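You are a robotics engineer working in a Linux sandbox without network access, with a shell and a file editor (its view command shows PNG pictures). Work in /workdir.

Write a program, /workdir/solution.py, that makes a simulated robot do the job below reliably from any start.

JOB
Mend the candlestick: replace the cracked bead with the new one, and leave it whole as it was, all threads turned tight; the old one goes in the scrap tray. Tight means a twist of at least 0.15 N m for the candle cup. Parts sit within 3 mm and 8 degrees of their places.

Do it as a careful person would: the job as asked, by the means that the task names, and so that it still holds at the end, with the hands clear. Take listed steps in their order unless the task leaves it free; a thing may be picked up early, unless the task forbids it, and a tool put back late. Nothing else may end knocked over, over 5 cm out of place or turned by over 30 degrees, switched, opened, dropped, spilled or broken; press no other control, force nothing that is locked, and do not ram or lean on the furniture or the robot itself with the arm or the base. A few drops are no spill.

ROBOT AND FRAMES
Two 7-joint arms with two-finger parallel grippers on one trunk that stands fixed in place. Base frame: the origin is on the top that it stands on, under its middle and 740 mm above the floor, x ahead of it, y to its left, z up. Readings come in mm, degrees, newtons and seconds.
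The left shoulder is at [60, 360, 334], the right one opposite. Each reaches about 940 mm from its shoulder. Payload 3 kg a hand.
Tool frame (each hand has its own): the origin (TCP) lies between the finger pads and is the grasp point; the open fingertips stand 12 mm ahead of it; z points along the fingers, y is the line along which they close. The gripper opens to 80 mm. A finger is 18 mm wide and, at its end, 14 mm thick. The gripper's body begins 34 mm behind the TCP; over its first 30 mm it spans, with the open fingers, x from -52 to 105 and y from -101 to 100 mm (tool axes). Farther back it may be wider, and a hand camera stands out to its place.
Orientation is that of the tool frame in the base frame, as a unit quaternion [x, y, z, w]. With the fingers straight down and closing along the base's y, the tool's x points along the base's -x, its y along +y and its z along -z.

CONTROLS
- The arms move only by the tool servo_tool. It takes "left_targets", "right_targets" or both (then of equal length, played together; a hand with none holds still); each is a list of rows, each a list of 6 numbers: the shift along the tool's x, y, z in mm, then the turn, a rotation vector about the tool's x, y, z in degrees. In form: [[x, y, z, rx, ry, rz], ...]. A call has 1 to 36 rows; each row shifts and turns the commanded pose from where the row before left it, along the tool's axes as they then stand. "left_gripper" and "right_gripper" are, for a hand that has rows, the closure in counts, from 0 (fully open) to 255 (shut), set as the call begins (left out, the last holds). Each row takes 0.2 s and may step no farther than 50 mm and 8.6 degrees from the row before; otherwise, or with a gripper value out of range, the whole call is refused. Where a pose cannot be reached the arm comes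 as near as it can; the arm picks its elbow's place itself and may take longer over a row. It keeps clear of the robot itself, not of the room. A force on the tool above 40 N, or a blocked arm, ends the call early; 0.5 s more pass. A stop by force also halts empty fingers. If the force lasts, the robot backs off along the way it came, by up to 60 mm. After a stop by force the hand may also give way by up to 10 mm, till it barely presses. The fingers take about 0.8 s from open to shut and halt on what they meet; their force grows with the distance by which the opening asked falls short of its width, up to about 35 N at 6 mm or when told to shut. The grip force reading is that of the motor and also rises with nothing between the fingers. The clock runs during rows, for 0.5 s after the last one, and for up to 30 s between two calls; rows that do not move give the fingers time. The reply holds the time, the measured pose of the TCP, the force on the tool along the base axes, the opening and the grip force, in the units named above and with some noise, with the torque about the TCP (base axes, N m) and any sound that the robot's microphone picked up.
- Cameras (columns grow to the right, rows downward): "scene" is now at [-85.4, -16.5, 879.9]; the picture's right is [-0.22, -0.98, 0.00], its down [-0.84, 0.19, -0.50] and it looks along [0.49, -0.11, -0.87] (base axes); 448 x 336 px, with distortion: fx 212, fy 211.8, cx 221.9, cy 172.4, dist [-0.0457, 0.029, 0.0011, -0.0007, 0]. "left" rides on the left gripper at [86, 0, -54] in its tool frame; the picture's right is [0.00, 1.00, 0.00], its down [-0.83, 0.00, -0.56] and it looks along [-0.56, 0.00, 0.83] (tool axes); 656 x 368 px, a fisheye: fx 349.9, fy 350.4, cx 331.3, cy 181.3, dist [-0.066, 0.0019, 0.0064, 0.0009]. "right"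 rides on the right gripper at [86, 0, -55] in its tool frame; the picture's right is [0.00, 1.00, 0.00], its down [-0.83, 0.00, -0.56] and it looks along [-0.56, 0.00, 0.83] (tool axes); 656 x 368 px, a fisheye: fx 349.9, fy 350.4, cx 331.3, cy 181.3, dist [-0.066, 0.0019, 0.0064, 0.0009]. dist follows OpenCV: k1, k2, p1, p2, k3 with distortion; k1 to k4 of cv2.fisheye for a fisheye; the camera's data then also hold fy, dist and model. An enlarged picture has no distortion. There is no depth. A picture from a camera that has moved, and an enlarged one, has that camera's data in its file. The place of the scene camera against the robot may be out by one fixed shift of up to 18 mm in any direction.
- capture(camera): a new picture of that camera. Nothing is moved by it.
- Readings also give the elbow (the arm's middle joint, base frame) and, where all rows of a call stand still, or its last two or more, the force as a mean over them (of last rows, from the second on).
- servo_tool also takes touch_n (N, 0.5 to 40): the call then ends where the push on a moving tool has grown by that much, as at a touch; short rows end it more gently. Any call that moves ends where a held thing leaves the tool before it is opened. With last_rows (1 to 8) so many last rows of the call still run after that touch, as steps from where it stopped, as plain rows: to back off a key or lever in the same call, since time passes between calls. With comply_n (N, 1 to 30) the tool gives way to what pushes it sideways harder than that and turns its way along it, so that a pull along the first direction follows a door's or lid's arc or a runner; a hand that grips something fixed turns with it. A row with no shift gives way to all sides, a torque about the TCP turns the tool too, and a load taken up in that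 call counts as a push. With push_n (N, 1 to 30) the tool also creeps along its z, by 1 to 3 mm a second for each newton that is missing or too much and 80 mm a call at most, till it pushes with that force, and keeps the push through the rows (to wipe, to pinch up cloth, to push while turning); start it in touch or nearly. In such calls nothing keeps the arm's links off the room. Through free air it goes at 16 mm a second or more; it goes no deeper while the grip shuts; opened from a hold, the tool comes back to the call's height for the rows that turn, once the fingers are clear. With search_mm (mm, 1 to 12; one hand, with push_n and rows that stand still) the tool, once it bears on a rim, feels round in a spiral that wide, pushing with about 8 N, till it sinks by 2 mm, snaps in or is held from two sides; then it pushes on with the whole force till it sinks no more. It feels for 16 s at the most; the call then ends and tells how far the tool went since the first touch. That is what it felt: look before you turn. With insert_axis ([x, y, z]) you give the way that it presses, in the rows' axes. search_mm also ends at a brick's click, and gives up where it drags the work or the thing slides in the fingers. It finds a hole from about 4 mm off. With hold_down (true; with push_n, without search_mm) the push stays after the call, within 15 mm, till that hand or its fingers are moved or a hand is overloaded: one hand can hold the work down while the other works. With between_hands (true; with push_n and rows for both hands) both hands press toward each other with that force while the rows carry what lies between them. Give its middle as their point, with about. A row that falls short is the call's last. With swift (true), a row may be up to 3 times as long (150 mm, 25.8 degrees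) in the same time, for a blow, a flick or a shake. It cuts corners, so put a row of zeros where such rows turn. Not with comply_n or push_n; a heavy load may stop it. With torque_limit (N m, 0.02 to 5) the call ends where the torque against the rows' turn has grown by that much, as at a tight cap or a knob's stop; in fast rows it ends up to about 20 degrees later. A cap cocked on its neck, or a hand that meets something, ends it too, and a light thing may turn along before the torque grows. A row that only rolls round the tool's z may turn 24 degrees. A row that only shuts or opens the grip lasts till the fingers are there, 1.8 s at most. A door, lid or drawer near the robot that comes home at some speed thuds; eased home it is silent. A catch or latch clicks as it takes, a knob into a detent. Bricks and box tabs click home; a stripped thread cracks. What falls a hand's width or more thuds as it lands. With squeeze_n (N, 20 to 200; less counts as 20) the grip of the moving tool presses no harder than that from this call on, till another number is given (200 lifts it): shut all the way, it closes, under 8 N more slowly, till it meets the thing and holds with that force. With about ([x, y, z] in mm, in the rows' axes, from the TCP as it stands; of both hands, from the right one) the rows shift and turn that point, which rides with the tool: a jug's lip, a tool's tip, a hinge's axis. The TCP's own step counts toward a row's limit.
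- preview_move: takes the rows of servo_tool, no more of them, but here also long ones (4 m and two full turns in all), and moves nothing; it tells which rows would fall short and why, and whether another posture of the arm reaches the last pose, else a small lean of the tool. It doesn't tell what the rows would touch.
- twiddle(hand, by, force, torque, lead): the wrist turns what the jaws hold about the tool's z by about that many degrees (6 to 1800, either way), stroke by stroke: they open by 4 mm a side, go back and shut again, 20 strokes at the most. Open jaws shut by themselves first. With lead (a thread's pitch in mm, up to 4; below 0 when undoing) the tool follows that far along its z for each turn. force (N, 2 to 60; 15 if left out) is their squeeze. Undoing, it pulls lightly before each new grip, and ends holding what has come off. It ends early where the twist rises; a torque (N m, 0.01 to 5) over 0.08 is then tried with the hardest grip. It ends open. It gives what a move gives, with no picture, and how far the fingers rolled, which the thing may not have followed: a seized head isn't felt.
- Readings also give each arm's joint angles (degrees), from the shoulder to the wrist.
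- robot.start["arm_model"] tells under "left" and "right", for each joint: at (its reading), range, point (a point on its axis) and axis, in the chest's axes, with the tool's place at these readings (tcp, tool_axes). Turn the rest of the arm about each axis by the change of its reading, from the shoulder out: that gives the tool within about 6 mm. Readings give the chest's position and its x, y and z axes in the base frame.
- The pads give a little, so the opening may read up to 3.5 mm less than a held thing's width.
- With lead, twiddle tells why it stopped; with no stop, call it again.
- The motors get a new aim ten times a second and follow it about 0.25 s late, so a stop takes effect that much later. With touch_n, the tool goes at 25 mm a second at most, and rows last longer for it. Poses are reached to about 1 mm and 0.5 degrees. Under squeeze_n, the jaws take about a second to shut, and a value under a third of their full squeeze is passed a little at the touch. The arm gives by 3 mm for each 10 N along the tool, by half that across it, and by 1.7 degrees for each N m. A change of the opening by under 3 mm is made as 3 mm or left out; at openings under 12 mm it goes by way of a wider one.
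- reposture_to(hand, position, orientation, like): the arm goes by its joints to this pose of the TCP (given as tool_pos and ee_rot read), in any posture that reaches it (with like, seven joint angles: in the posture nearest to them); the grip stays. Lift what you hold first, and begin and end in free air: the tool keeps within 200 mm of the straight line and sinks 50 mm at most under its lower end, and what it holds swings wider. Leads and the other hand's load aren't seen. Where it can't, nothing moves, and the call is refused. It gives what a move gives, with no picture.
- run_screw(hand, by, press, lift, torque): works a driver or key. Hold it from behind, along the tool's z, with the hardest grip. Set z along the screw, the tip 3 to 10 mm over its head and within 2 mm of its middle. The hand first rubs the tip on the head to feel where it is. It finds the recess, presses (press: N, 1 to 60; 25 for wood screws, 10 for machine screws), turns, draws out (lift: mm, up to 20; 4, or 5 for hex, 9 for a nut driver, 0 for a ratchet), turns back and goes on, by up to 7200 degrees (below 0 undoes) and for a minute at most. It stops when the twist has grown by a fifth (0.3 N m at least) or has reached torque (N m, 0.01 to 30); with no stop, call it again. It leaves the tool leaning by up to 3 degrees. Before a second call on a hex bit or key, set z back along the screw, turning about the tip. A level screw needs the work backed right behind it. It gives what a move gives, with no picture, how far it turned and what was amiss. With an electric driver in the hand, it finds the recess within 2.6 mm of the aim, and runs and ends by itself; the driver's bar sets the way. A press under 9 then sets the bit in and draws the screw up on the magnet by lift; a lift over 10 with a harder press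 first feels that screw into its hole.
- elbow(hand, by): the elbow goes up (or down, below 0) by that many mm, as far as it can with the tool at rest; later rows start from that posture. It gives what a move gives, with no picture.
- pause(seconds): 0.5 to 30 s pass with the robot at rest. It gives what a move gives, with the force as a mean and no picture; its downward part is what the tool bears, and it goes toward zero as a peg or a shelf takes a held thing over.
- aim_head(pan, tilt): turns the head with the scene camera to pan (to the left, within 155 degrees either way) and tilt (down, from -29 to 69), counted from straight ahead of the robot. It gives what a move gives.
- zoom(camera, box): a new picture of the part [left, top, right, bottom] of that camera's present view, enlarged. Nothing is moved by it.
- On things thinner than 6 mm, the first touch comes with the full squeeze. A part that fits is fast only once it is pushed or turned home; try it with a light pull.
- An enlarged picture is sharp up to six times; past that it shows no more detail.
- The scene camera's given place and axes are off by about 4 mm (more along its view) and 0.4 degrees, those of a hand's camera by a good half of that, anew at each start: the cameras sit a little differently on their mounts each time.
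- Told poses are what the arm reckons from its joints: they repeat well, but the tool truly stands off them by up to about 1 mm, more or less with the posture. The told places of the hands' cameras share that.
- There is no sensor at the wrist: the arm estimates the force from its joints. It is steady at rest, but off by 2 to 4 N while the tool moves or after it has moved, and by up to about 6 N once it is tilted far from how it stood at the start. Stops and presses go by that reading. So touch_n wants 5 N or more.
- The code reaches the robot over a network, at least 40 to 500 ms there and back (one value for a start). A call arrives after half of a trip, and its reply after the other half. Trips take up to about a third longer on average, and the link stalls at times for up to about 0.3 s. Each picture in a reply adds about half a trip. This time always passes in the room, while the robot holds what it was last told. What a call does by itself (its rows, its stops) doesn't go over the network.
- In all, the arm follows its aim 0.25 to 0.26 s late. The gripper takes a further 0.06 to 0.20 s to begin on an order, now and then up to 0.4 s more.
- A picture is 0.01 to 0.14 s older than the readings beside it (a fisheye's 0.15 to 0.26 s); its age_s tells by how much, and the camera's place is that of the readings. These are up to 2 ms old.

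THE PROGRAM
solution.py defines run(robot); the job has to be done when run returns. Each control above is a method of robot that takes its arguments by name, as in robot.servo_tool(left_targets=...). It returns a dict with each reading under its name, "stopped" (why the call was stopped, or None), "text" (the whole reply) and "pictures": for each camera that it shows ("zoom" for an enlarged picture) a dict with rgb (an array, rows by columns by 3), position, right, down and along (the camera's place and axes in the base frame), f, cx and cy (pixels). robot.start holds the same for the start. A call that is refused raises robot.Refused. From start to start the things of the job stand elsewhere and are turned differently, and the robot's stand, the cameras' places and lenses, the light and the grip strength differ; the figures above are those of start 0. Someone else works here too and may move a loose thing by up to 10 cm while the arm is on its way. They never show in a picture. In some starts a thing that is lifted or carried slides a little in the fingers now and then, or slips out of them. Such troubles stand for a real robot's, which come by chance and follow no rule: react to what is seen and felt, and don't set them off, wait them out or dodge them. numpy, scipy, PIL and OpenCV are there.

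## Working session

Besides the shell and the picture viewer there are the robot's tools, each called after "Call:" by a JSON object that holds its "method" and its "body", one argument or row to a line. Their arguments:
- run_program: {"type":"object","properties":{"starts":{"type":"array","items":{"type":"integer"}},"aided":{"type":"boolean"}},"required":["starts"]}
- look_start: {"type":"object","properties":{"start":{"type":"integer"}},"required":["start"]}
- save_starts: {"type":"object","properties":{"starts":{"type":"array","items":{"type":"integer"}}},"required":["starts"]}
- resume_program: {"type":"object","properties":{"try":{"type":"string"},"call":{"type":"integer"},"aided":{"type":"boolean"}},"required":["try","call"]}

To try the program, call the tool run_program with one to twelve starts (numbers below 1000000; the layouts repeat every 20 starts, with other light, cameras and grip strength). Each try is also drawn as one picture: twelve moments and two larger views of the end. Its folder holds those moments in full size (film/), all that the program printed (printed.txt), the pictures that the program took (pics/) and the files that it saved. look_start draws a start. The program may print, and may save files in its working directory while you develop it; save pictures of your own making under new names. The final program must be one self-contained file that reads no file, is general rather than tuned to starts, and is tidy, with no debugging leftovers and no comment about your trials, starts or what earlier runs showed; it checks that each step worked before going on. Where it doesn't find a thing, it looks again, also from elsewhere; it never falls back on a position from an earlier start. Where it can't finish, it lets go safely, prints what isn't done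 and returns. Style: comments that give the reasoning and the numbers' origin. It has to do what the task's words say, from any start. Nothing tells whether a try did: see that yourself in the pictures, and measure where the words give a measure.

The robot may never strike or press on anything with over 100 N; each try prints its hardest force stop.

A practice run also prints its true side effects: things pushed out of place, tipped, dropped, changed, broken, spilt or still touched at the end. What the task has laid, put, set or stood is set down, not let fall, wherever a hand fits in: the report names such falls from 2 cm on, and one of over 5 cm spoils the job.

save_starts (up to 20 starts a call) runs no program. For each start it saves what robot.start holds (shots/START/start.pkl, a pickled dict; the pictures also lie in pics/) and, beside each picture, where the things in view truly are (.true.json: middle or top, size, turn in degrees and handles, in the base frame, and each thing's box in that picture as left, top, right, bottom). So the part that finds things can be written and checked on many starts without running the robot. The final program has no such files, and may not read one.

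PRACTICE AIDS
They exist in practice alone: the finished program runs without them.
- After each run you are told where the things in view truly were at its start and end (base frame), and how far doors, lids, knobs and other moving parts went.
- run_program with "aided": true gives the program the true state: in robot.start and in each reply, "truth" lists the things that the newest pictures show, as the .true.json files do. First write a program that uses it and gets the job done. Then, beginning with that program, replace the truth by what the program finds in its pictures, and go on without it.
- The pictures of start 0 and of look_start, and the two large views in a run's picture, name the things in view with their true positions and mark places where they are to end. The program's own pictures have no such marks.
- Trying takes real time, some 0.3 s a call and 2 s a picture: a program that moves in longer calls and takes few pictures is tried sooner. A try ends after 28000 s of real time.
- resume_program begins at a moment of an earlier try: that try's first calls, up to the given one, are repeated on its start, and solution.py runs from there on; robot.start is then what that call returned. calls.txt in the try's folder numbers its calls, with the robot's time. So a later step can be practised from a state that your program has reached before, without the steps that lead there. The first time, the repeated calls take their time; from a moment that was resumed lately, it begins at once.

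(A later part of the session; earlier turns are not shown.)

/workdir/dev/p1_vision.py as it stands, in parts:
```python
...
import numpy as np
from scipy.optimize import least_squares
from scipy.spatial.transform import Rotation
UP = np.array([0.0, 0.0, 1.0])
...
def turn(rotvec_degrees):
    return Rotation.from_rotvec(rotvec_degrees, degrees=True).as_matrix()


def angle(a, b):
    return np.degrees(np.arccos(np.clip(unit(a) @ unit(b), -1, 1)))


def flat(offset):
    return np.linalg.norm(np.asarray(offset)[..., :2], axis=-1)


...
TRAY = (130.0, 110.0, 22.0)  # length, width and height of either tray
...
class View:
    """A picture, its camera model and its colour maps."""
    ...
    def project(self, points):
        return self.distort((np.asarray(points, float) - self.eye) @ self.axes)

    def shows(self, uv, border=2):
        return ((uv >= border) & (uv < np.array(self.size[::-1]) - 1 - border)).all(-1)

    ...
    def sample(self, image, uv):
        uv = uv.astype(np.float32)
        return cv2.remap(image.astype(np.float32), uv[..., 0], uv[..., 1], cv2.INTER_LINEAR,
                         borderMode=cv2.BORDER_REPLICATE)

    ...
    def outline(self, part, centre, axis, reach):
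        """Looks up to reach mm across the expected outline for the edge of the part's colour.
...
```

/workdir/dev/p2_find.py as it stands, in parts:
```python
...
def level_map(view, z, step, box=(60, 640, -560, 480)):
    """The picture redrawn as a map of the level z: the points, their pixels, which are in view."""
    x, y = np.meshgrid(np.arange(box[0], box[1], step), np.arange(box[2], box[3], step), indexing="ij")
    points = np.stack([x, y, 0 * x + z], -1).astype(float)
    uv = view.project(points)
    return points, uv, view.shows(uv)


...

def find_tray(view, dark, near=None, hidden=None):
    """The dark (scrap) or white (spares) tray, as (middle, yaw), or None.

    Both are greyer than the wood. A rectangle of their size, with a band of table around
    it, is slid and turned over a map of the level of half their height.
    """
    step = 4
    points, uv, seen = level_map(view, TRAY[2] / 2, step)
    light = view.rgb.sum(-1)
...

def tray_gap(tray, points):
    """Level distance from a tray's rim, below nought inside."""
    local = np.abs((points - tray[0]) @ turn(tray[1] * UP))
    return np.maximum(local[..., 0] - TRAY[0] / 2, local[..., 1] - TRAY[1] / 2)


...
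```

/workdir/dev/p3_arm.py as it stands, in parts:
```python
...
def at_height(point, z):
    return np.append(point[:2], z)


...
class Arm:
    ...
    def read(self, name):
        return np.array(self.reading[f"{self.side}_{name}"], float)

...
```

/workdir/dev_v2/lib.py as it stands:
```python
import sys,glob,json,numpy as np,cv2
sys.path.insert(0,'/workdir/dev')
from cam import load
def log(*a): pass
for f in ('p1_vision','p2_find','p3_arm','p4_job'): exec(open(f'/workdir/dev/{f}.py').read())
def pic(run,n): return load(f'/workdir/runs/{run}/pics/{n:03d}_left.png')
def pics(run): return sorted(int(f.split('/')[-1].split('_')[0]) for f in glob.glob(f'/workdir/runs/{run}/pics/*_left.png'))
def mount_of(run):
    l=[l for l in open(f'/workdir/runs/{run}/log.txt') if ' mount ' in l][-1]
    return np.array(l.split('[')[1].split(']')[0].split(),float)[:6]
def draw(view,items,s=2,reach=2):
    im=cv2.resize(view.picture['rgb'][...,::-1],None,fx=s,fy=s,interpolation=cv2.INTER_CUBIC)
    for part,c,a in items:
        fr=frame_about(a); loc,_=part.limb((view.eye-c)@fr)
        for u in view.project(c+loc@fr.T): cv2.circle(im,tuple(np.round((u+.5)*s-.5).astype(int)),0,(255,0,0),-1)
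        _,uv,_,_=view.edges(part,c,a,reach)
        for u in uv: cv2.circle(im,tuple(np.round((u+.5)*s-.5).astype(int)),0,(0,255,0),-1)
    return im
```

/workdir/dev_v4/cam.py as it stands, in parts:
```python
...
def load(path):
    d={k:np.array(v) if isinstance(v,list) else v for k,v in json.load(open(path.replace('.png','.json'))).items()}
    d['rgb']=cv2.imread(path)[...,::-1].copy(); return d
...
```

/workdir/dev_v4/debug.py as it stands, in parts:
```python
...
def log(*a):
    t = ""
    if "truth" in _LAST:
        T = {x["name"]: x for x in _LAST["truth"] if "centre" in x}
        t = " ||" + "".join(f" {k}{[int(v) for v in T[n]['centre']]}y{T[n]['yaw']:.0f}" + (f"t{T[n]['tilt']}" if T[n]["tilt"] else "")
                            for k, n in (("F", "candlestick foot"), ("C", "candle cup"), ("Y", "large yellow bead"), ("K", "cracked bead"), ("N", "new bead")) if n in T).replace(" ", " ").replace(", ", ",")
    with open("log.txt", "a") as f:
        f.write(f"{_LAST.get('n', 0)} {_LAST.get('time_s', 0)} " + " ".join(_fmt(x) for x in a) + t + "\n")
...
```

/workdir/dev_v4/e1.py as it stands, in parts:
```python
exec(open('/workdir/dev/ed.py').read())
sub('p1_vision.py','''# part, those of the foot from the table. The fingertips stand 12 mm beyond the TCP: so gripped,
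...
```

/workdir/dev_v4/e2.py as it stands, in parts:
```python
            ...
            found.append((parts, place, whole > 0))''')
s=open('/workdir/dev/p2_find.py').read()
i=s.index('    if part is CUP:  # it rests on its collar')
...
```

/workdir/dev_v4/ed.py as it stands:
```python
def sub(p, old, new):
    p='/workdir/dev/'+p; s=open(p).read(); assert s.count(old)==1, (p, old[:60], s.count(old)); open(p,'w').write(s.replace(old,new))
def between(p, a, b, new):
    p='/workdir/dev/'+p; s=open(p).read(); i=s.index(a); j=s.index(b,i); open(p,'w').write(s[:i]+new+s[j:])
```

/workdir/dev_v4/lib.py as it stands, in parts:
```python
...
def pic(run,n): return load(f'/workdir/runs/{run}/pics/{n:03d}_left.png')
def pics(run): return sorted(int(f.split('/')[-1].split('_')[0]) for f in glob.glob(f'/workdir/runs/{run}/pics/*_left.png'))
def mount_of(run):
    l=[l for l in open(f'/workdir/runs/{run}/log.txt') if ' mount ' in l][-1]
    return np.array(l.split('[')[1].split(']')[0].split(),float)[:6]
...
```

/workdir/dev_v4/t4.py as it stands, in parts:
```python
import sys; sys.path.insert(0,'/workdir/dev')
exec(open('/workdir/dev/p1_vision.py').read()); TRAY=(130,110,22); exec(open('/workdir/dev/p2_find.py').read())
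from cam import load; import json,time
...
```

```bash
cd /workdir; cat > /tmp/a.py <<'E'
exec(open('/workdir/dev/lib.py').read())
def tray_draw(view,trays,s=1):
    im=view.picture['rgb'][...,::-1].copy()
    for tray,col in trays:
        if tray is None: continue
        c=np.array([[x*65,y*55,22] for x,y in ((1,1),(1,-1),(-1,-1),(-1,1),(1,1))],float)
        pts=np.vstack([np.linspace(a,b,20) for a,b in zip(c,c[1:])])@turn(tray[1]*UP).T+tray[0]
        for u in view.project(pts): cv2.circle(im,tuple(np.round(u).astype(int)),1,col,-1)
    return im
ims=[]
for run,n,true in (('021_start102',19,((341,-234,0),58)),('021_start102',38,((341,-234,0),58)),('021_start103',18,((323,-297,0),97)),('021_start103',35,((323,-297,0),97))):
    v0=View(pic(run,7))
    v=View(pic(run,n),v0.wood,mount_of(run))
    t=find_tray(v,False,np.array(true[0]))
    print(run,n,t)
    ims.append(tray_draw(v,[(t,(0,0,255)),((np.array(true[0],float),true[1]),(0,255,0))]))
cv2.imwrite('/tmp/o.png',np.vstack([np.hstack(ims[:2]),np.hstack(ims[2:])]))
E
python3 /tmp/a.py
```

```text
021_start102 19 None
021_start102 38 (array([ 340., -220.,    0.]), 54)
021_start103 18 None
021_start103 35 (array([ 316., -280.,    0.]), 174)
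```

View /tmp/o.png

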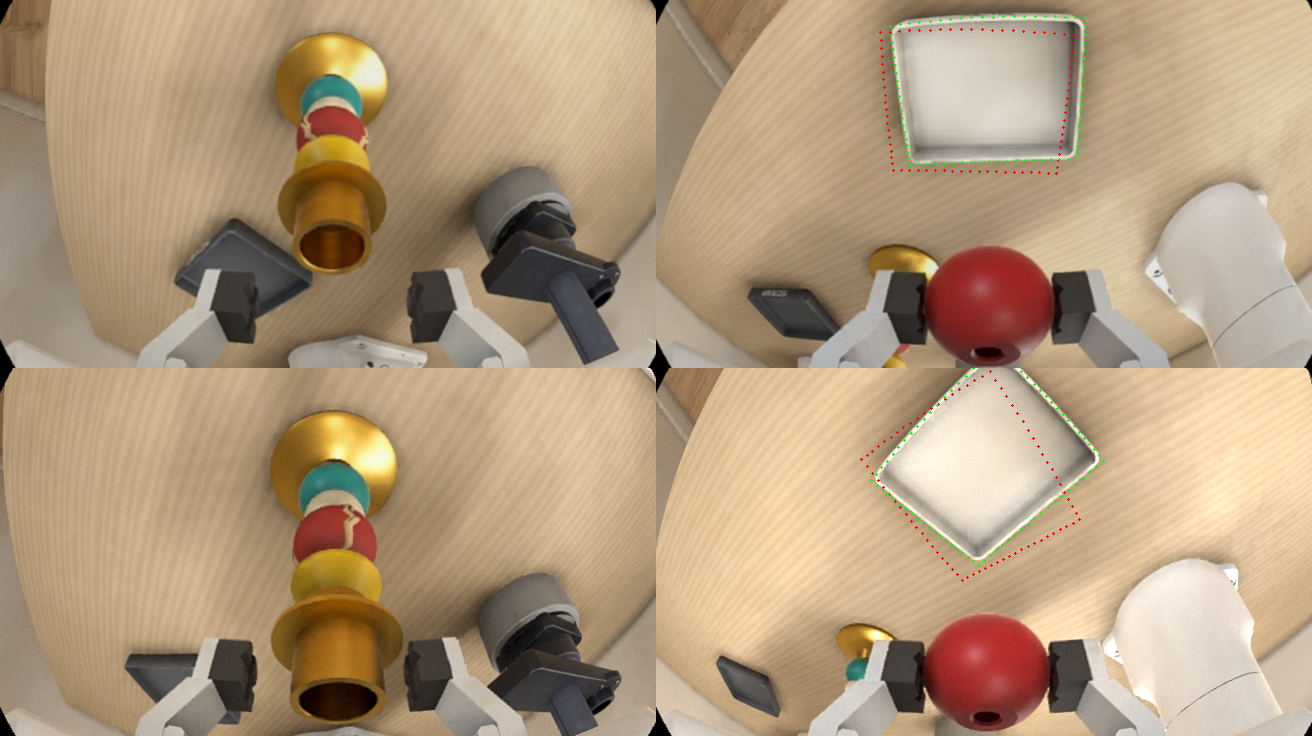

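```bash
cd /workdir; ls shots/2 shots/2/pics; python3 - <<'E'
import json,glob
for s in (2,3,7):
    for f in glob.glob(f'shots/{s}/pics/*scene*.true.json'):
        d=json.load(open(f))
        for x in (d if isinstance(d,list) else d.get('things',d)):
            if 'tray' in x['name']: print(s,x)
E
ls -d runs/*/ | wc -l; ls runs/*/pics/*_left.png | wc -l; ls runs/020_start104; head -30 runs/020_start104/printed.txt
```

```text
shots/2:
pics
start.pkl

shots/2/pics:
000_left.json
000_left.png
000_left.true.json
000_right.json
000_right.png
000_right.true.json
000_scene.json
000_scene.png
000_scene.true.json
2 {'name': 'spares tray', 'centre': [341.0, -234.0, 11.0], 'size': [130.0, 110.0, 22.0], 'yaw': 58.0, 'tilt': 0, 'foot_top_z': [0.0, 22.0], 'box': [255, 144, 291, 177]}
2 {'name': 'scrap tray', 'centre': [239.0, 191.0, 11.0], 'size': [130.0, 110.0, 22.0], 'yaw': 66.0, 'tilt': 0, 'foot_top_z': [0.0, 22.0], 'box': [160, 163, 197, 195]}
3 {'name': 'spares tray', 'centre': [323.0, -297.0, 11.0], 'size': [130.0, 110.0, 22.0], 'yaw': 97.0, 'tilt': 0, 'foot_top_z': [0.0, 22.0], 'box': [287, 169, 322, 194]}
7 {'name': 'spares tray', 'centre': [374.0, -309.0, 11.0], 'size': [130.0, 110.0, 22.0], 'yaw': 100.0, 'tilt': 0, 'foot_top_z': [0.0, 22.0], 'box': [269, 149, 300, 172]}
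7 {'name': 'scrap tray', 'centre': [278.0, 153.0, 11.0], 'size': [130.0, 110.0, 22.0], 'yaw': 79.0, 'tilt': 0, 'foot_top_z': [0.0, 22.0], 'box': [177, 164, 207, 189]}
81
3720
calls.txt
film
film.png
log.txt
pics
printed.txt
solution.py
Setback: the cup is not on the rod
The candlestick is mended.
cpu 6.5
```

```bash
cd /workdir; cat > dev/t_tray.py <<'E'
exec(open('/workdir/dev/lib.py').read())
TR={}
for s in range(20):
    for f in glob.glob(f'/workdir/shots/{s}/pics/*.true.json'):
        d=json.load(open(f))
        for x in (d if isinstance(d,list) else d.get('things',d)):
            if 'tray' in x['name']: TR[s,x['name'][:2]=='sc']=(np.array([*x['centre'][:2],0.]),x['yaw'])
def tray_draw(view,trays,im=None):
    im=view.picture['rgb'][...,::-1].copy() if im is None else im
    for tray,col in trays:
        if tray is None: continue
        c=np.array([[x*65,y*55,22] for x,y in ((1,1),(1,-1),(-1,-1),(-1,1),(1,1))],float)
        pts=np.vstack([np.linspace(a,b,20) for a,b in zip(c,c[1:])])@turn(tray[1]*UP).T+tray[0]
        for u in view.project(pts): cv2.circle(im,tuple(np.round(u).astype(int)),1,col,-1)
    return im
def dataset():
    out=[]
    for d in sorted(glob.glob('/workdir/runs/0[12]*/')):
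        run=d.split('/')[-2]
        if int(run[:3])<16 or run[:3]=='019': continue
        try: m=mount_of(run)
        except Exception: continue
        s=int(run.split('start')[1])%20
        ns=pics(run)[1:]
        for dark in (False,True):
            if (s,dark) not in TR: continue
            t=TR[s,dark]; got=[]
            for n in ns:
                j=json.load(open(f'{d}pics/{n:03d}_left.json'))
                p=np.array(j['position']); al=np.array(j['along'])
                if p[2]>215 and flat(p-t[0])<150 and angle(t[0]-p,al)<38: got.append(n)
            for n in got[:1]+got[len(got)//2:][:1]: out.append((run,n,dark,s))
    return sorted(set(out))
def view_of(run,n):
    ws=[View(pic(run,k)).wood for k in pics(run)[1:5]]
    return View(pic(run,n),min(ws,key=lambda w:w.max()>235),mount_of(run))
def err(t,true):
    if t is None: return None
    return round(float(flat(t[0]-true[0])),1), round(float((t[1]-true[1]+90)%180-90),1)
if __name__=='__main__':
    print(sorted(TR))
    D=dataset(); print(len(D), sum(d[2] for d in D))
    pickle.dump([(d,view_of(*d[:2]).wood,mount_of(d[0])) for d in D],open('/tmp/trayset.pkl','wb'))
    for run,n,dark,s in D:
        print(run,n,dark,err(find_tray(view_of(run,n),dark,TR[s,dark][0]),TR[s,dark]))
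E
time python3 dev/t_tray.py | awk '{printf "%s | ", $0; if (NR%3==0) print ""}'
```

```text
[(0, True), (1, False), (1, True), (2, False), (2, True), (3, False), (4, False), (5, False), (7, False), (7, True), (8, False), (8, True), (9, False), (10, False), (10, True), (11, False), (11, True), (12, False), (13, False), (13, True), (14, False), (14, True), (15, False), (15, True), (16, False), (17, False), (18, False), (18, True), (19, False), (19, True)] | 94 42 | 016_start10 197 True (5.0, 1.0) | 
016_start10 212 False None | 016_start10 241 True (10.6, 1.0) | 016_start11 204 True (5.8, -1.0) | 
016_start11 215 True (3.2, -1.0) | 016_start11 218 False None | 016_start12 224 False None | 
016_start17 232 False None | 016_start19 195 True (7.1, -1.0) | 016_start19 206 True (5.1, -1.0) | 
016_start19 210 False None | 016_start4 221 False None | 016_start5 215 False None | 
016_start7 203 True (3.6, -1.0) | 016_start7 217 False None | 016_start7 274 True (6.1, -1.0) | 
016_start8 206 True (5.0, 2.0) | 016_start8 217 True (5.0, 2.0) | 016_start8 220 False None | 
016_start8 235 False None | 016_start9 208 False None | 017_start16 242 False None | 
017_start19 201 True (3.2, -1.0) | 017_start19 215 True (5.1, -1.0) | 017_start19 219 False None | 
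017_start20 194 True (3.0, -3.0) | 017_start20 205 True (3.0, -3.0) | 017_start21 195 True (6.1, -5.0) | 
017_start21 206 True (2.2, 1.0) | 017_start21 209 False None | 017_start22 192 True (3.2, 0.0) | 
017_start22 203 True (3.2, 0.0) | 017_start22 206 False None | 017_start23 208 False None | 
017_start24 217 False None | 017_start33 211 True (3.0, 0.0) | 017_start33 223 True (1.0, 0.0) | 
017_start33 226 False None | 017_start34 202 True (2.2, 1.0) | 017_start34 213 True (2.2, 1.0) | 
017_start34 216 False None | 017_start35 209 True (5.0, 0.0) | 017_start35 223 False None | 
017_start35 288 True (6.4, 0.0) | 017_start37 219 False None | 017_start38 195 True (5.4, 0.0) | 
017_start38 206 True (6.1, 0.0) | 017_start38 210 False None | 018_start40 200 True (5.0, 3.0) | 
018_start40 218 True (4.1, -3.0) | 018_start41 187 True (7.3, 1.0) | 018_start41 243 True (16.2, 7.0) | 
018_start41 247 False None | 018_start41 269 False None | 018_start42 205 True (3.2, 0.0) | 
018_start42 216 True (1.4, 0.0) | 018_start42 219 False None | 018_start42 239 False None | 
018_start43 232 False None | 018_start45 238 False None | 018_start45 261 False None | 
018_start47 194 False (11.2, -10.0) | 018_start47 197 True (2.2, -1.0) | 018_start47 207 True (2.2, -1.0) | 
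018_start48 202 True (4.1, 2.0) | 018_start48 213 True (4.1, 2.0) | 018_start48 216 False None | 
018_start48 239 False None | 018_start55 214 True (8.1, 0.0) | 018_start55 224 True (1.0, 0.0) | 
018_start56 210 False None | 018_start56 231 False None | 018_start57 255 False None | 
018_start57 271 False None | 020_start104 217 False None | 020_start105 215 False (9.2, 2.0) | 
020_start112 219 False None | 020_start112 249 False None | 020_start40 200 True (3.0, -3.0) | 
020_start40 211 True (3.0, -3.0) | 020_start50 207 True (1.0, 1.0) | 020_start50 218 True (3.0, 1.0) | 
020_start50 221 False (8.1, -2.0) | 020_start50 277 False None | 021_start102 24 False None | 
021_start102 93 False None | 021_start103 21 False None | 021_start103 91 False None | 
021_start107 22 False None | 021_start107 119 False (111.2, -76.0) | 021_start109 22 False None | 
021_start109 63 False (11.7, 45.0) | 021_start50 26 False None | 021_start50 129 False None | 
real	0m18.728s
user	0m15.694s
sys	0m1.725s
```

```bash
cd /workdir; cat > /tmp/b.py <<'E'
__name__='x'
exec(open('/workdir/dev/t_tray.py').read())
D=pickle.load(open('/tmp/trayset.pkl','rb'))
W=[d for d in D if not d[0][2]]
rows=[]
for (run,n,dark,s),wood,m in [W[i] for i in (0,3,8,14,36,37,40,42,44,47)]:
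    v=View(pic(run,n),wood,m)
    c=v.project(TR[s,dark][0]).astype(int)
    g=np.clip(128-400*(v.warm+v.golden),0,255).astype(np.uint8)
    im=v.picture['rgb'][...,::-1]
    x0=int(np.clip(c[0]-160,0,656-320)); 
    a=np.hstack([im[:260,x0:x0+320],np.dstack([g]*3)[:260,x0:x0+320]]).copy()
    cv2.putText(a,f'{run} {n}',(3,250),0,.5,(0,0,0)); rows.append(a)
cv2.imwrite('/tmp/o.png',np.vstack([np.hstack(rows[i:i+2]) for i in range(0,len(rows),2)]))
E
python3 /tmp/b.py
```

```text
(no output)
```

View /tmp/o.png

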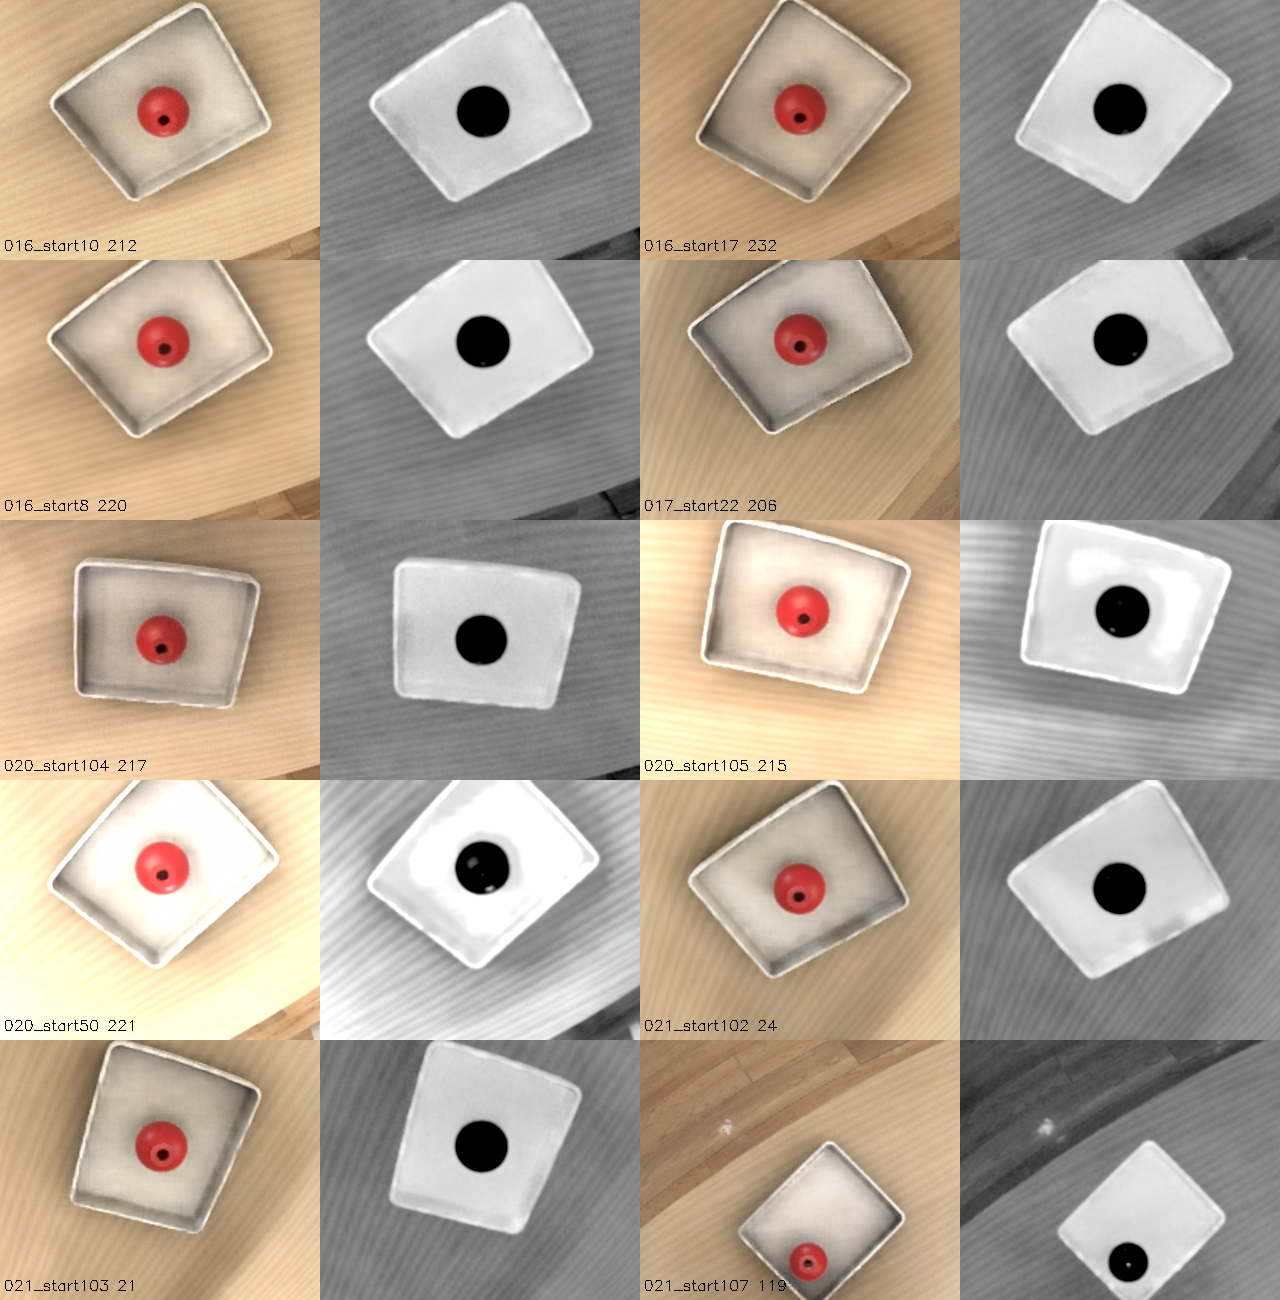

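```bash
cd /workdir; cat > /tmp/c.py <<'E'
__name__='x'
exec(open('/workdir/dev/t_tray.py').read())
D=pickle.load(open('/tmp/trayset.pkl','rb'))
def stats(v,t):
    x,y=np.meshgrid(np.arange(-90,91,4),np.arange(-90,91,4))
    p=np.stack([x,y,0*x+11],-1)+t[0]
    gap=tray_gap(t,p); uv=v.project(p); s=v.shows(uv)
    L=v.sample(v.rgb.sum(-1),uv); G=v.sample(v.warm+v.golden,uv)
    i=s&(gap<-12); o=s&(gap>10)&(gap<25)
    ref=np.median(v.rgb.sum(-1)[np.abs(v.warm) + np.abs(v.golden) < 0.12])
    return np.median(L[i])/np.median(L[o]), np.percentile(L[i],[10,90])/ref, np.median(G[i]), np.median(G[o])
for dark in (False,True):
    r=[stats(View(pic(run,n),w,m),TR[s,d]) for (run,n,d,s),w,m in D if d==dark]
    r=np.array([[a,*b,c,d] for a,b,c,d in r]); print('hand',dark,np.percentile(r,[0,10,50,90,100],axis=0).round(2),sep='\n')
Z=[]
for f in sorted(glob.glob('/workdir/runs/0[12]*/pics/002_zoom.png')):
    run=f.split('/')[3]
    if int(run[:3])<16: continue
    Z.append(run)
pickle.dump(Z,open('/tmp/zoomset.pkl','wb')); print(len(Z))
for dark in (False,True):
    r=[]
    for run in Z:
        s=int(run.split('start')[1])%20
        if (s,dark) in TR:
            w=View(load(f'/workdir/runs/{run}/pics/001_scene.png')).wood
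            r.append(stats(View(load(f'/workdir/runs/{run}/pics/002_zoom.png'),w),TR[s,dark]))
    r=np.array([[a,*b,c,d] for a,b,c,d in r]); print('zoom',dark,np.percentile(r,[0,10,50,90,100],axis=0).round(2),sep='\n')
E
python3 /tmp/c.py
```

```text
hand
False
[[ 0.91  0.49  0.89 -0.44 -0.09]
 [ 1.11  0.58  1.1  -0.25 -0.03]
 [ 1.18  0.63  1.17 -0.23  0.  ]
 [ 1.25  0.68  1.27 -0.21  0.02]
 [ 1.41  1.23  1.39  0.04  0.03]]
hand
True
[[ 0.49  0.33  0.51 -0.39 -0.01]
 [ 0.55  0.36  0.59 -0.37 -0.  ]
 [ 0.66  0.46  0.66 -0.35  0.02]
 [ 0.74  0.58  0.74 -0.33  0.06]
 [ 0.8   0.72  0.89 -0.32  0.08]]
60
zoom
False
[[ 1.13  0.69  1.27 -0.29 -0.05]
 [ 1.17  0.7   1.3  -0.28 -0.04]
 [ 1.25  0.74  1.37 -0.26 -0.02]
 [ 1.31  0.78  1.42 -0.24 -0.01]
 [ 1.35  0.79  1.47 -0.22  0.01]]
zoom
True
[[ 0.54  0.38  0.5  -0.41 -0.04]
 [ 0.55  0.41  0.51 -0.4  -0.03]
 [ 0.62  0.45  0.56 -0.38 -0.01]
 [ 0.64  0.48  0.61 -0.37  0.  ]
 [ 0.67  0.51  0.63 -0.36  0.02]]
```

```bash
cd /workdir; cp -r dev dev_v5; cat dev/ed.py; cat > /tmp/e.py <<'E'
exec(open('/workdir/dev/ed.py').read())
between('/workdir/dev/p2_find.py','def find_tray(','def tray_gap(','''def find_tray(view, dark, near=None):
    """The dark (scrap) or white (spares) tray, as (middle, yaw), or None.

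    Both are greyer than the wood by 0.2 to 0.4, in light and shade alike. A rectangle of their
    size, with a band of table around it, is slid and turned over a map of the level of their
    rims. The dark tray has under 0.8 of that band's light, the white one over 1.1.
    """
    step = 4
    points, uv, seen = level_map(view, 0.75 * TRAY[2], step)
    grey = np.clip(-(view.warm + view.golden) / 0.25, 0, 1) * (view.warm > -0.4)
    vote = (2 * view.sample(grey, uv) - 1) * seen
    light = np.log(view.sample(view.rgb.mean(-1), uv) + 1)
    offsets = np.stack(np.meshgrid(*[np.arange(-100, 101, step)] * 2, 0, indexing="ij"), -1)[:, :, 0]
    best = (0.4, None)
    for yaw in range(0, 180, 6):
        gap = tray_gap((0, yaw), offsets)
        inside, band = gap < 0, (gap >= 0) & (gap < 12)
        kernel = (inside / inside.sum() - band / band.sum()).astype(np.float32)
        score = cv2.filter2D(vote, -1, kernel / 2, borderType=cv2.BORDER_CONSTANT)
        score *= (cv2.filter2D(light, -1, kernel) < np.log(0.87)) == dark
        if near is not None:
            score *= flat(points - near) < 170
        at = np.unravel_index(score.argmax(), score.shape)
        if score[at] > best[0]:
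            best = (score[at], np.append(points[at][:2], yaw))
    return None if best[1] is None else fit_tray(view, grey, best[1])


def fit_tray(view, grey, pose):
    """Refines a tray's (x, y, yaw) till grey falls fastest across its outline. That is the rim,
    except for a wall that is seen from outside, where it is the foot."""
    normals = np.repeat([[1, 0, 0], [-1, 0, 0], [0, 1, 0], [0, -1, 0]], 15, axis=0)
    walls = (normals + np.cross(normals, UP) * np.tile(np.linspace(-0.8, 0.8, 15), 4)[:, None]) * TRAY / 2

    def loss(pose, reach):
        swing = turn(pose[2] * UP)
        points, outward = at_height(pose, 0) + walls @ swing.T, normals @ swing.T
        points[:, 2] = TRAY[2] * (((view.eye - points) * outward).sum(1) < 0)
        across = np.linspace(-reach, reach, 8)
        uv = view.project(points + across[:, None, None] * outward)
        return np.sign(across) @ view.sample(grey, uv) @ view.shows(uv).all(0)

    for reach in (8, 3):
        pose = minimize(loss, pose, (reach,), "Nelder-Mead",
                        options={"initial_simplex": pose + reach / 2 * np.eye(4, 3), "xatol": 0.1, "fatol": 0.1}).x
    return at_height(pose, 0), pose[2]


''')
sub('/workdir/dev/p1_vision.py','import least_squares','import least_squares, minimize')
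E
python3 /tmp/e.py; grep -n "find_tray" dev/p*.py
cat > /tmp/d.py <<'E'
__name__='x'
exec(open('/workdir/dev/t_tray.py').read())
import time
D=pickle.load(open('/tmp/trayset.pkl','rb')); t0=time.time()
for dark in (False,True):
    print([(run[:3]+run[9:],n,err(find_tray(View(pic(run,n),w,m),dark,TR[s,dark][0]),TR[s,dark])) for (run,n,d,s),w,m in D if d==dark])
print((time.time()-t0)/len(D))
Z=pickle.load(open('/tmp/zoomset.pkl','rb'))
for dark in (False,True):
    r=[]
    for run in Z:
        s=int(run.split('start')[1])%20
        w=View(load(f'/workdir/runs/{run}/pics/001_scene.png')).wood
        t=find_tray(View(load(f'/workdir/runs/{run}/pics/002_zoom.png'),w),dark)
        r.append((run[9:],err(t,TR[s,dark]) if (s,dark) in TR else ('?',t and (t[0][:2].round().tolist(),round(t[1])))))
    print(r)
E
python3 /tmp/d.py
```

```text
def sub(p, old, new):
    p='/workdir/dev/'+p; s=open(p).read(); assert s.count(old)==1, (p, old[:60], s.count(old)); open(p,'w').write(s.replace(old,new))
def between(p, a, b, new):
    p='/workdir/dev/'+p; s=open(p).read(); i=s.index(a); j=s.index(b,i); open(p,'w').write(s[:i]+new+s[j:])
dev/p2_find.py:31:def find_tray(view, dark, near=None, hidden=None):
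dev/p4_job.py:145:        self.scrap, self.spares = find_tray(view, True), find_tray(view, False)
dev/p4_job.py:263:                self.scrap = find_tray(view, True, self.scrap[0]) or self.scrap
dev/p4_job.py:265:                self.spares = find_tray(view, False, self.spares[0]) or self.spares
dev/p5_steps.py:159:        _, self.scrap = self.search("scrap tray", near, lambda view: find_tray(view, True))
[('01610', 212, None), ('01611', 218, None), ('01612', 224, None), ('01617', 232, None), ('01619', 210, None), ('0164', 221, None), ('0165', 215, None), ('0167', 217, None), ('0168', 220, None), ('0168', 235, None), ('0169', 208, None), ('01716', 242, None), ('01719', 219, None), ('01721', 209, None), ('01722', 206, None), ('01723', 208, None), ('01724', 217, None), ('01733', 226, None), ('01734', 216, None), ('01735', 223, None), ('01737', 219, None), ('01738', 210, None), ('01841', 247, None), ('01841', 269, None), ('01842', 219, None), ('01842', 239, None), ('01843', 232, None), ('01845', 238, None), ('01845', 261, None), ('01847', 194, (11.2, -10.0)), ('01848', 216, None), ('01848', 239, None), ('01856', 210, None), ('01856', 231, None), ('01857', 255, None), ('01857', 271, None), ('020104', 217, None), ('020105', 215, (9.2, 2.0)), ('020112', 219, None), ('020112', 249, None), ('02050', 221, (8.1, -2.0)), ('02050', 277, None), ('021102', 24, None), ('021102', 93, None), ('021103', 21, None), ('021103', 91, None), ('021107', 22, None), ('021107', 119, (111.2, -76.0)), ('021109', 22, None), ('021109', 63, (11.7, 45.0)), ('02150', 26, None), ('02150', 129, None)]
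[('01610', 197, (5.0, 1.0)), ('01610', 241, (10.6, 1.0)), ('01611', 204, (5.8, -1.0)), ('01611', 215, (3.2, -1.0)), ('01619', 195, (7.1, -1.0)), ('01619', 206, (5.1, -1.0)), ('0167', 203, (3.6, -1.0)), ('0167', 274, (6.1, -1.0)), ('0168', 206, (5.0, 2.0)), ('0168', 217, (5.0, 2.0)), ('01719', 201, (3.2, -1.0)), ('01719', 215, (5.1, -1.0)), ('01720', 194, (3.0, -3.0)), ('01720', 205, (3.0, -3.0)), ('01721', 195, (6.1, -5.0)), ('01721', 206, (2.2, 1.0)), ('01722', 192, (3.2, 0.0)), ('01722', 203, (3.2, 0.0)), ('01733', 211, (3.0, 0.0)), ('01733', 223, (1.0, 0.0)), ('01734', 202, (2.2, 1.0)), ('01734', 213, (2.2, 1.0)), ('01735', 209, (5.0, 0.0)), ('01735', 288, (6.4, 0.0)), ('01738', 195, (5.4, 0.0)), ('01738', 206, (6.1, 0.0)), ('01840', 200, (5.0, 3.0)), ('01840', 218, (4.1, -3.0)), ('01841', 187, (7.3, 1.0)), ('01841', 243, (16.2, 7.0)), ('01842', 205, (3.2, 0.0)), ('01842', 216, (1.4, 0.0)), ('01847', 197, (2.2, -1.0)), ('01847', 207, (2.2, -1.0)), ('01848', 202, (4.1, 2.0)), ('01848', 213, (4.1, 2.0)), ('01855', 214, (8.1, 0.0)), ('01855', 224, (1.0, 0.0)), ('02040', 200, (3.0, -3.0)), ('02040', 211, (3.0, -3.0)), ('02050', 207, (1.0, 1.0)), ('02050', 218, (3.0, 1.0))]
0.07913151954082732
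[('10', (9.8, 88.0)), ('11', (16.3, 3.0)), ('12', (13.6, 0.0)), ('16', (12.2, -1.0)), ('17', (7.0, 2.0)), ('19', (19.1, 2.0)), ('4', (4.0, -2.0)), ('5', (17.8, 2.0)), ('6', ('?', ([248.0, -228.0], 108))), ('7', (18.2, -88.0)), ('8', (16.3, 87.0)), ('9', (8.1, 3.0)), ('16', (12.2, -1.0)), ('19', (19.1, 2.0)), ('20', ('?', ([308.0, -312.0], 120))), ('21', (24.0, -1.0)), ('22', (14.9, -4.0)), ('23', (7.6, 89.0)), ('24', (12.0, -2.0)), ('33', (9.5, 2.0)), ('34', (16.2, 0.0)), ('35', (10.6, 2.0)), ('37', (8.5, 2.0)), ('38', (4.1, -2.0)), ('40', ('?', ([308.0, -296.0], 120))), ('41', (9.9, -1.0)), ('42', (12.2, 2.0)), ('43', (12.1, -1.0)), ('45', (10.0, 2.0)), ('47', (11.2, -88.0)), ('48', (12.4, -3.0)), ('50', (5.0, -86.0)), ('52', (12.0, 0.0)), ('55', (11.7, 2.0)), ('56', (16.2, 89.0)), ('57', (20.0, 2.0)), ('100', ('?', ([312.0, -304.0], 120))), ('101', (17.7, -1.0)), ('102', (15.7, 2.0)), ('103', (17.7, 89.0)), ('104', (14.4, 4.0)), ('105', (19.7, 2.0)), ('106', ('?', ([252.0, -224.0], 108))), ('107', (12.2, 86.0)), ('108', (24.0, 3.0)), ('109', (25.0, 3.0)), ('110', (11.0, -86.0)), ('111', (17.5, 3.0)), ('104', (14.4, 4.0)), ('105', (19.7, 2.0)), ('106', ('?', ([252.0, -224.0], 108))), ('112', (17.5, 0.0)), ('40', ('?', ([304.0, -292.0], 120))), ('50', (11.0, 88.0)), ('100', ('?', ([312.0, -304.0], 120))), ('102', (15.7, 2.0)), ('103', (17.7, 89.0)), ('107', (9.2, -88.0)), ('109', (25.0, 3.0)), ('50', (11.0, 88.0))]
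[('10', (6.4, 1.0)), ('11', (17.5, -1.0)), ('12', ('?', ([308.0, 120.0], 96))), ('16', ('?', ([272.0, 204.0], 120))), ('17', ('?', ([320.0, 196.0], 120))), ('19', (22.8, -1.0)), ('4', ('?', ([216.0, 180.0], 90))), ('5', ('?', ([372.0, 160.0], 102))), ('6', ('?', ([236.0, 236.0], 60))), ('7', (22.6, -1.0)), ('8', (15.0, -4.0)), ('9', ('?', ([288.0, 120.0], 90))), ('16', ('?', ([272.0, 204.0], 120))), ('19', (22.8, -1.0)), ('20', (11.7, -3.0)), ('21', (18.7, 1.0)), ('22', (9.5, 0.0)), ('23', ('?', ([292.0, 264.0], 126))), ('24', ('?', ([212.0, 184.0], 90))), ('33', (8.1, 0.0)), ('34', (15.7, 1.0)), ('35', (16.0, 0.0)), ('37', ('?', ([324.0, 196.0], 120))), ('38', (3.6, 0.0)), ('40', (16.3, -3.0)), ('41', (10.4, 1.0)), ('42', (15.8, 0.0)), ('43', ('?', ([292.0, 264.0], 126))), ('45', ('?', ([352.0, 140.0], 102))), ('47', (6.7, -1.0)), ('48', (12.4, 2.0)), ('50', (10.6, 1.0)), ('52', ('?', ([312.0, 124.0], 96))), ('55', (9.0, 0.0)), ('56', ('?', ([284.0, 216.0], 120))), ('57', ('?', ([324.0, 180.0], 120))), ('100', (11.7, -3.0)), ('101', (19.9, 1.0)), ('102', (11.0, 0.0)), ('103', ('?', ([308.0, 272.0], 126))), ('104', ('?', ([212.0, 184.0], 90))), ('105', ('?', ([368.0, 132.0], 102))), ('106', ('?', ([244.0, 240.0], 60))), ('107', (19.1, -1.0)), ('108', (21.2, 2.0)), ('109', ('?', ([312.0, 112.0], 90))), ('110', (11.7, 1.0)), ('111', (17.5, -1.0)), ('104', ('?', ([212.0, 184.0], 90))), ('105', ('?', ([368.0, 132.0], 102))), ('106', ('?', ([244.0, 240.0], 60))), ('112', ('?', ([304.0, 120.0], 96))), ('40', (16.3, -3.0)), ('50', (10.6, 1.0)), ('100', (11.7, -3.0)), ('102', (11.0, 0.0)), ('103', ('?', ([308.0, 272.0], 126))), ('107', (19.1, -1.0)), ('109', ('?', ([312.0, 112.0], 90))), ('50', (10.6, 1.0))]Traceback (most recent call last):
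  File "/tmp/e.py", line 2, in <module>
    between('/workdir/dev/p2_find.py','def find_tray(','def tray_gap(','''def find_tray(view, dark, near=None):
    ~~~~~~~^^^^^^^^^^^^^^^^^^^^^^^^^^^^^^^^^^^^^^^^^^^^^^^^^^^^^^^^^^^^^^^^^^^^^^^^^^^^^^^^^^^^^^^^^^^^^^^^^^^^
        """The dark (scrap) or white (spares) tray, as (middle, yaw), or None.
        ^^^^^^^^^^^^^^^^^^^^^^^^^^^^^^^^^^^^^^^^^^^^^^^^^^^^^^^^^^^^^^^^^^^^^^
    ...<45 lines>...
    
    
    ''')
    ^^^^
  File "<string>", line 4, in between
FileNotFoundError: [Errno 2] No such file or directory: '/workdir/dev//workdir/dev/p2_find.py'
```

```bash
cd /workdir; sed -i "s#'/workdir/dev/p#'p#" /tmp/e.py; python3 /tmp/e.py
cat > dev/t_tray2.py <<'E'
__name__='x'
exec(open('/workdir/dev/t_tray.py').read())
import time
D=pickle.load(open('/tmp/trayset.pkl','rb')); t0=time.time()
def summary(name,r,lim):
    e=np.abs([x[-1] for x in r if x[-1]]); print(name,len(r),'median',np.median(e,0),'p90',np.percentile(e,90,axis=0),[x for x in r if not x[-1] or x[-1][0]>lim or abs(x[-1][1])>4])
for dark in (False,True):
    summary(f'hand {dark}',[(run,n,err(find_tray(View(pic(run,n),w,m),dark,TR[s,dark][0]),TR[s,dark])) for (run,n,d,s),w,m in D if d==dark],3)
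print((time.time()-t0)/len(D))
Z=pickle.load(open('/tmp/zoomset.pkl','rb'))
for dark in (False,True):
    r=[];q=[]
    for run in Z:
        s=int(run.split('start')[1])%20
        w=View(load(f'/workdir/runs/{run}/pics/001_scene.png')).wood
        t=find_tray(View(load(f'/workdir/runs/{run}/pics/002_zoom.png'),w),dark)
        if (s,dark) in TR: r.append((run,err(t,TR[s,dark])))
        else: q.append((s,t and (*t[0][:2].round().astype(int).tolist(),round(t[1]))))
    summary(f'zoom {dark}',r,26); print(sorted(q,key=lambda x:x[0]))
E
python3 dev/t_tray2.py
```

```text
hand False 52 median [0.85 0.2 ] p90 [1.97 0.59] [('020_start50', 277, (4.1, -0.2)), ('021_start102', 93, (12.9, 89.3)), ('021_start107', 119, (100.4, 2.0))]
hand True 42 median [0.95 0.2 ] p90 [2.78 0.6 ] [('018_start41', 243, (17.1, 4.7)), ('018_start55', 214, (3.9, -0.4))]
0.1821871615470724
zoom False 52 median [14.7  0.2] p90 [22.99 64.01] [('016_start10', (23.6, 89.6)), ('016_start4', (5.7, -89.6)), ('016_start8', (33.4, 89.7)), ('018_start52', (493.4, 71.0)), ('018_start56', (26.4, 88.8)), ('020_start112', (487.1, 72.2))]
[(0, (307, -311, 119)), (0, (305, -295, 119)), (0, (309, -303, 119)), (0, (305, -295, 118)), (0, (309, -303, 119)), (6, (244, -226, 108)), (6, (251, -227, 109)), (6, (251, -227, 109))]
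zoom True 33 median [14.5  0.3] p90 [20.06  0.88] []
[(3, (290, 264, 123)), (3, (293, 266, 123)), (3, (304, 271, 124)), (3, (308, 273, 122)), (4, (214, 180, 91)), (4, (212, 185, 90)), (4, (212, 183, 91)), (4, (212, 183, 91)), (5, (373, 160, 102)), (5, (352, 141, 102)), (5, (369, 134, 102)), (5, (369, 134, 102)), (6, (238, 236, 59)), (6, (243, 239, 59)), (6, (243, 239, 59)), (9, (290, 119, 90)), (9, (313, 113, 89)), (9, (313, 113, 89)), (12, (311, 120, 96)), (12, (315, 126, 95)), (12, (307, 120, 96)), (16, (270, 203, 120)), (16, (270, 203, 121)), (16, (283, 215, 119)), (17, (317, 196, 119)), (17, (321, 197, 119)), (17, (322, 181, 119))]
```

```bash
cd /workdir; cat > /tmp/a.py <<'E'
__name__='x'
exec(open('/workdir/dev/t_tray.py').read())
ims=[]
for run,n,dark in (('021_start102',93,False),('021_start107',119,False),('018_start41',243,True)):
    s=int(run.split('start')[1])%20; v=view_of(run,n)
    ims.append(tray_draw(v,[(find_tray(v,dark,TR[s,dark][0]),(0,0,255)),(TR[s,dark],(0,255,0))]))
for run in ('018_start52','016_start8','016_start4'):
    s=int(run.split('start')[1])%20
    w=View(load(f'/workdir/runs/{run}/pics/001_scene.png')).wood
    v=View(load(f'/workdir/runs/{run}/pics/002_zoom.png'),w)
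    im=tray_draw(v,[(find_tray(v,False),(0,0,255)),(TR[s,False],(0,255,0))])
    f=368/im.shape[0]; im=cv2.resize(im,None,fx=f,fy=f)[:368,:656]; ims.append(cv2.copyMakeBorder(im,0,368-im.shape[0],0,656-im.shape[1],0))
cv2.imwrite('/tmp/o.png',np.vstack([np.hstack(ims[i:i+2]) for i in range(0,6,2)]))
E
python3 /tmp/a.py
```

```text
(no output)
```

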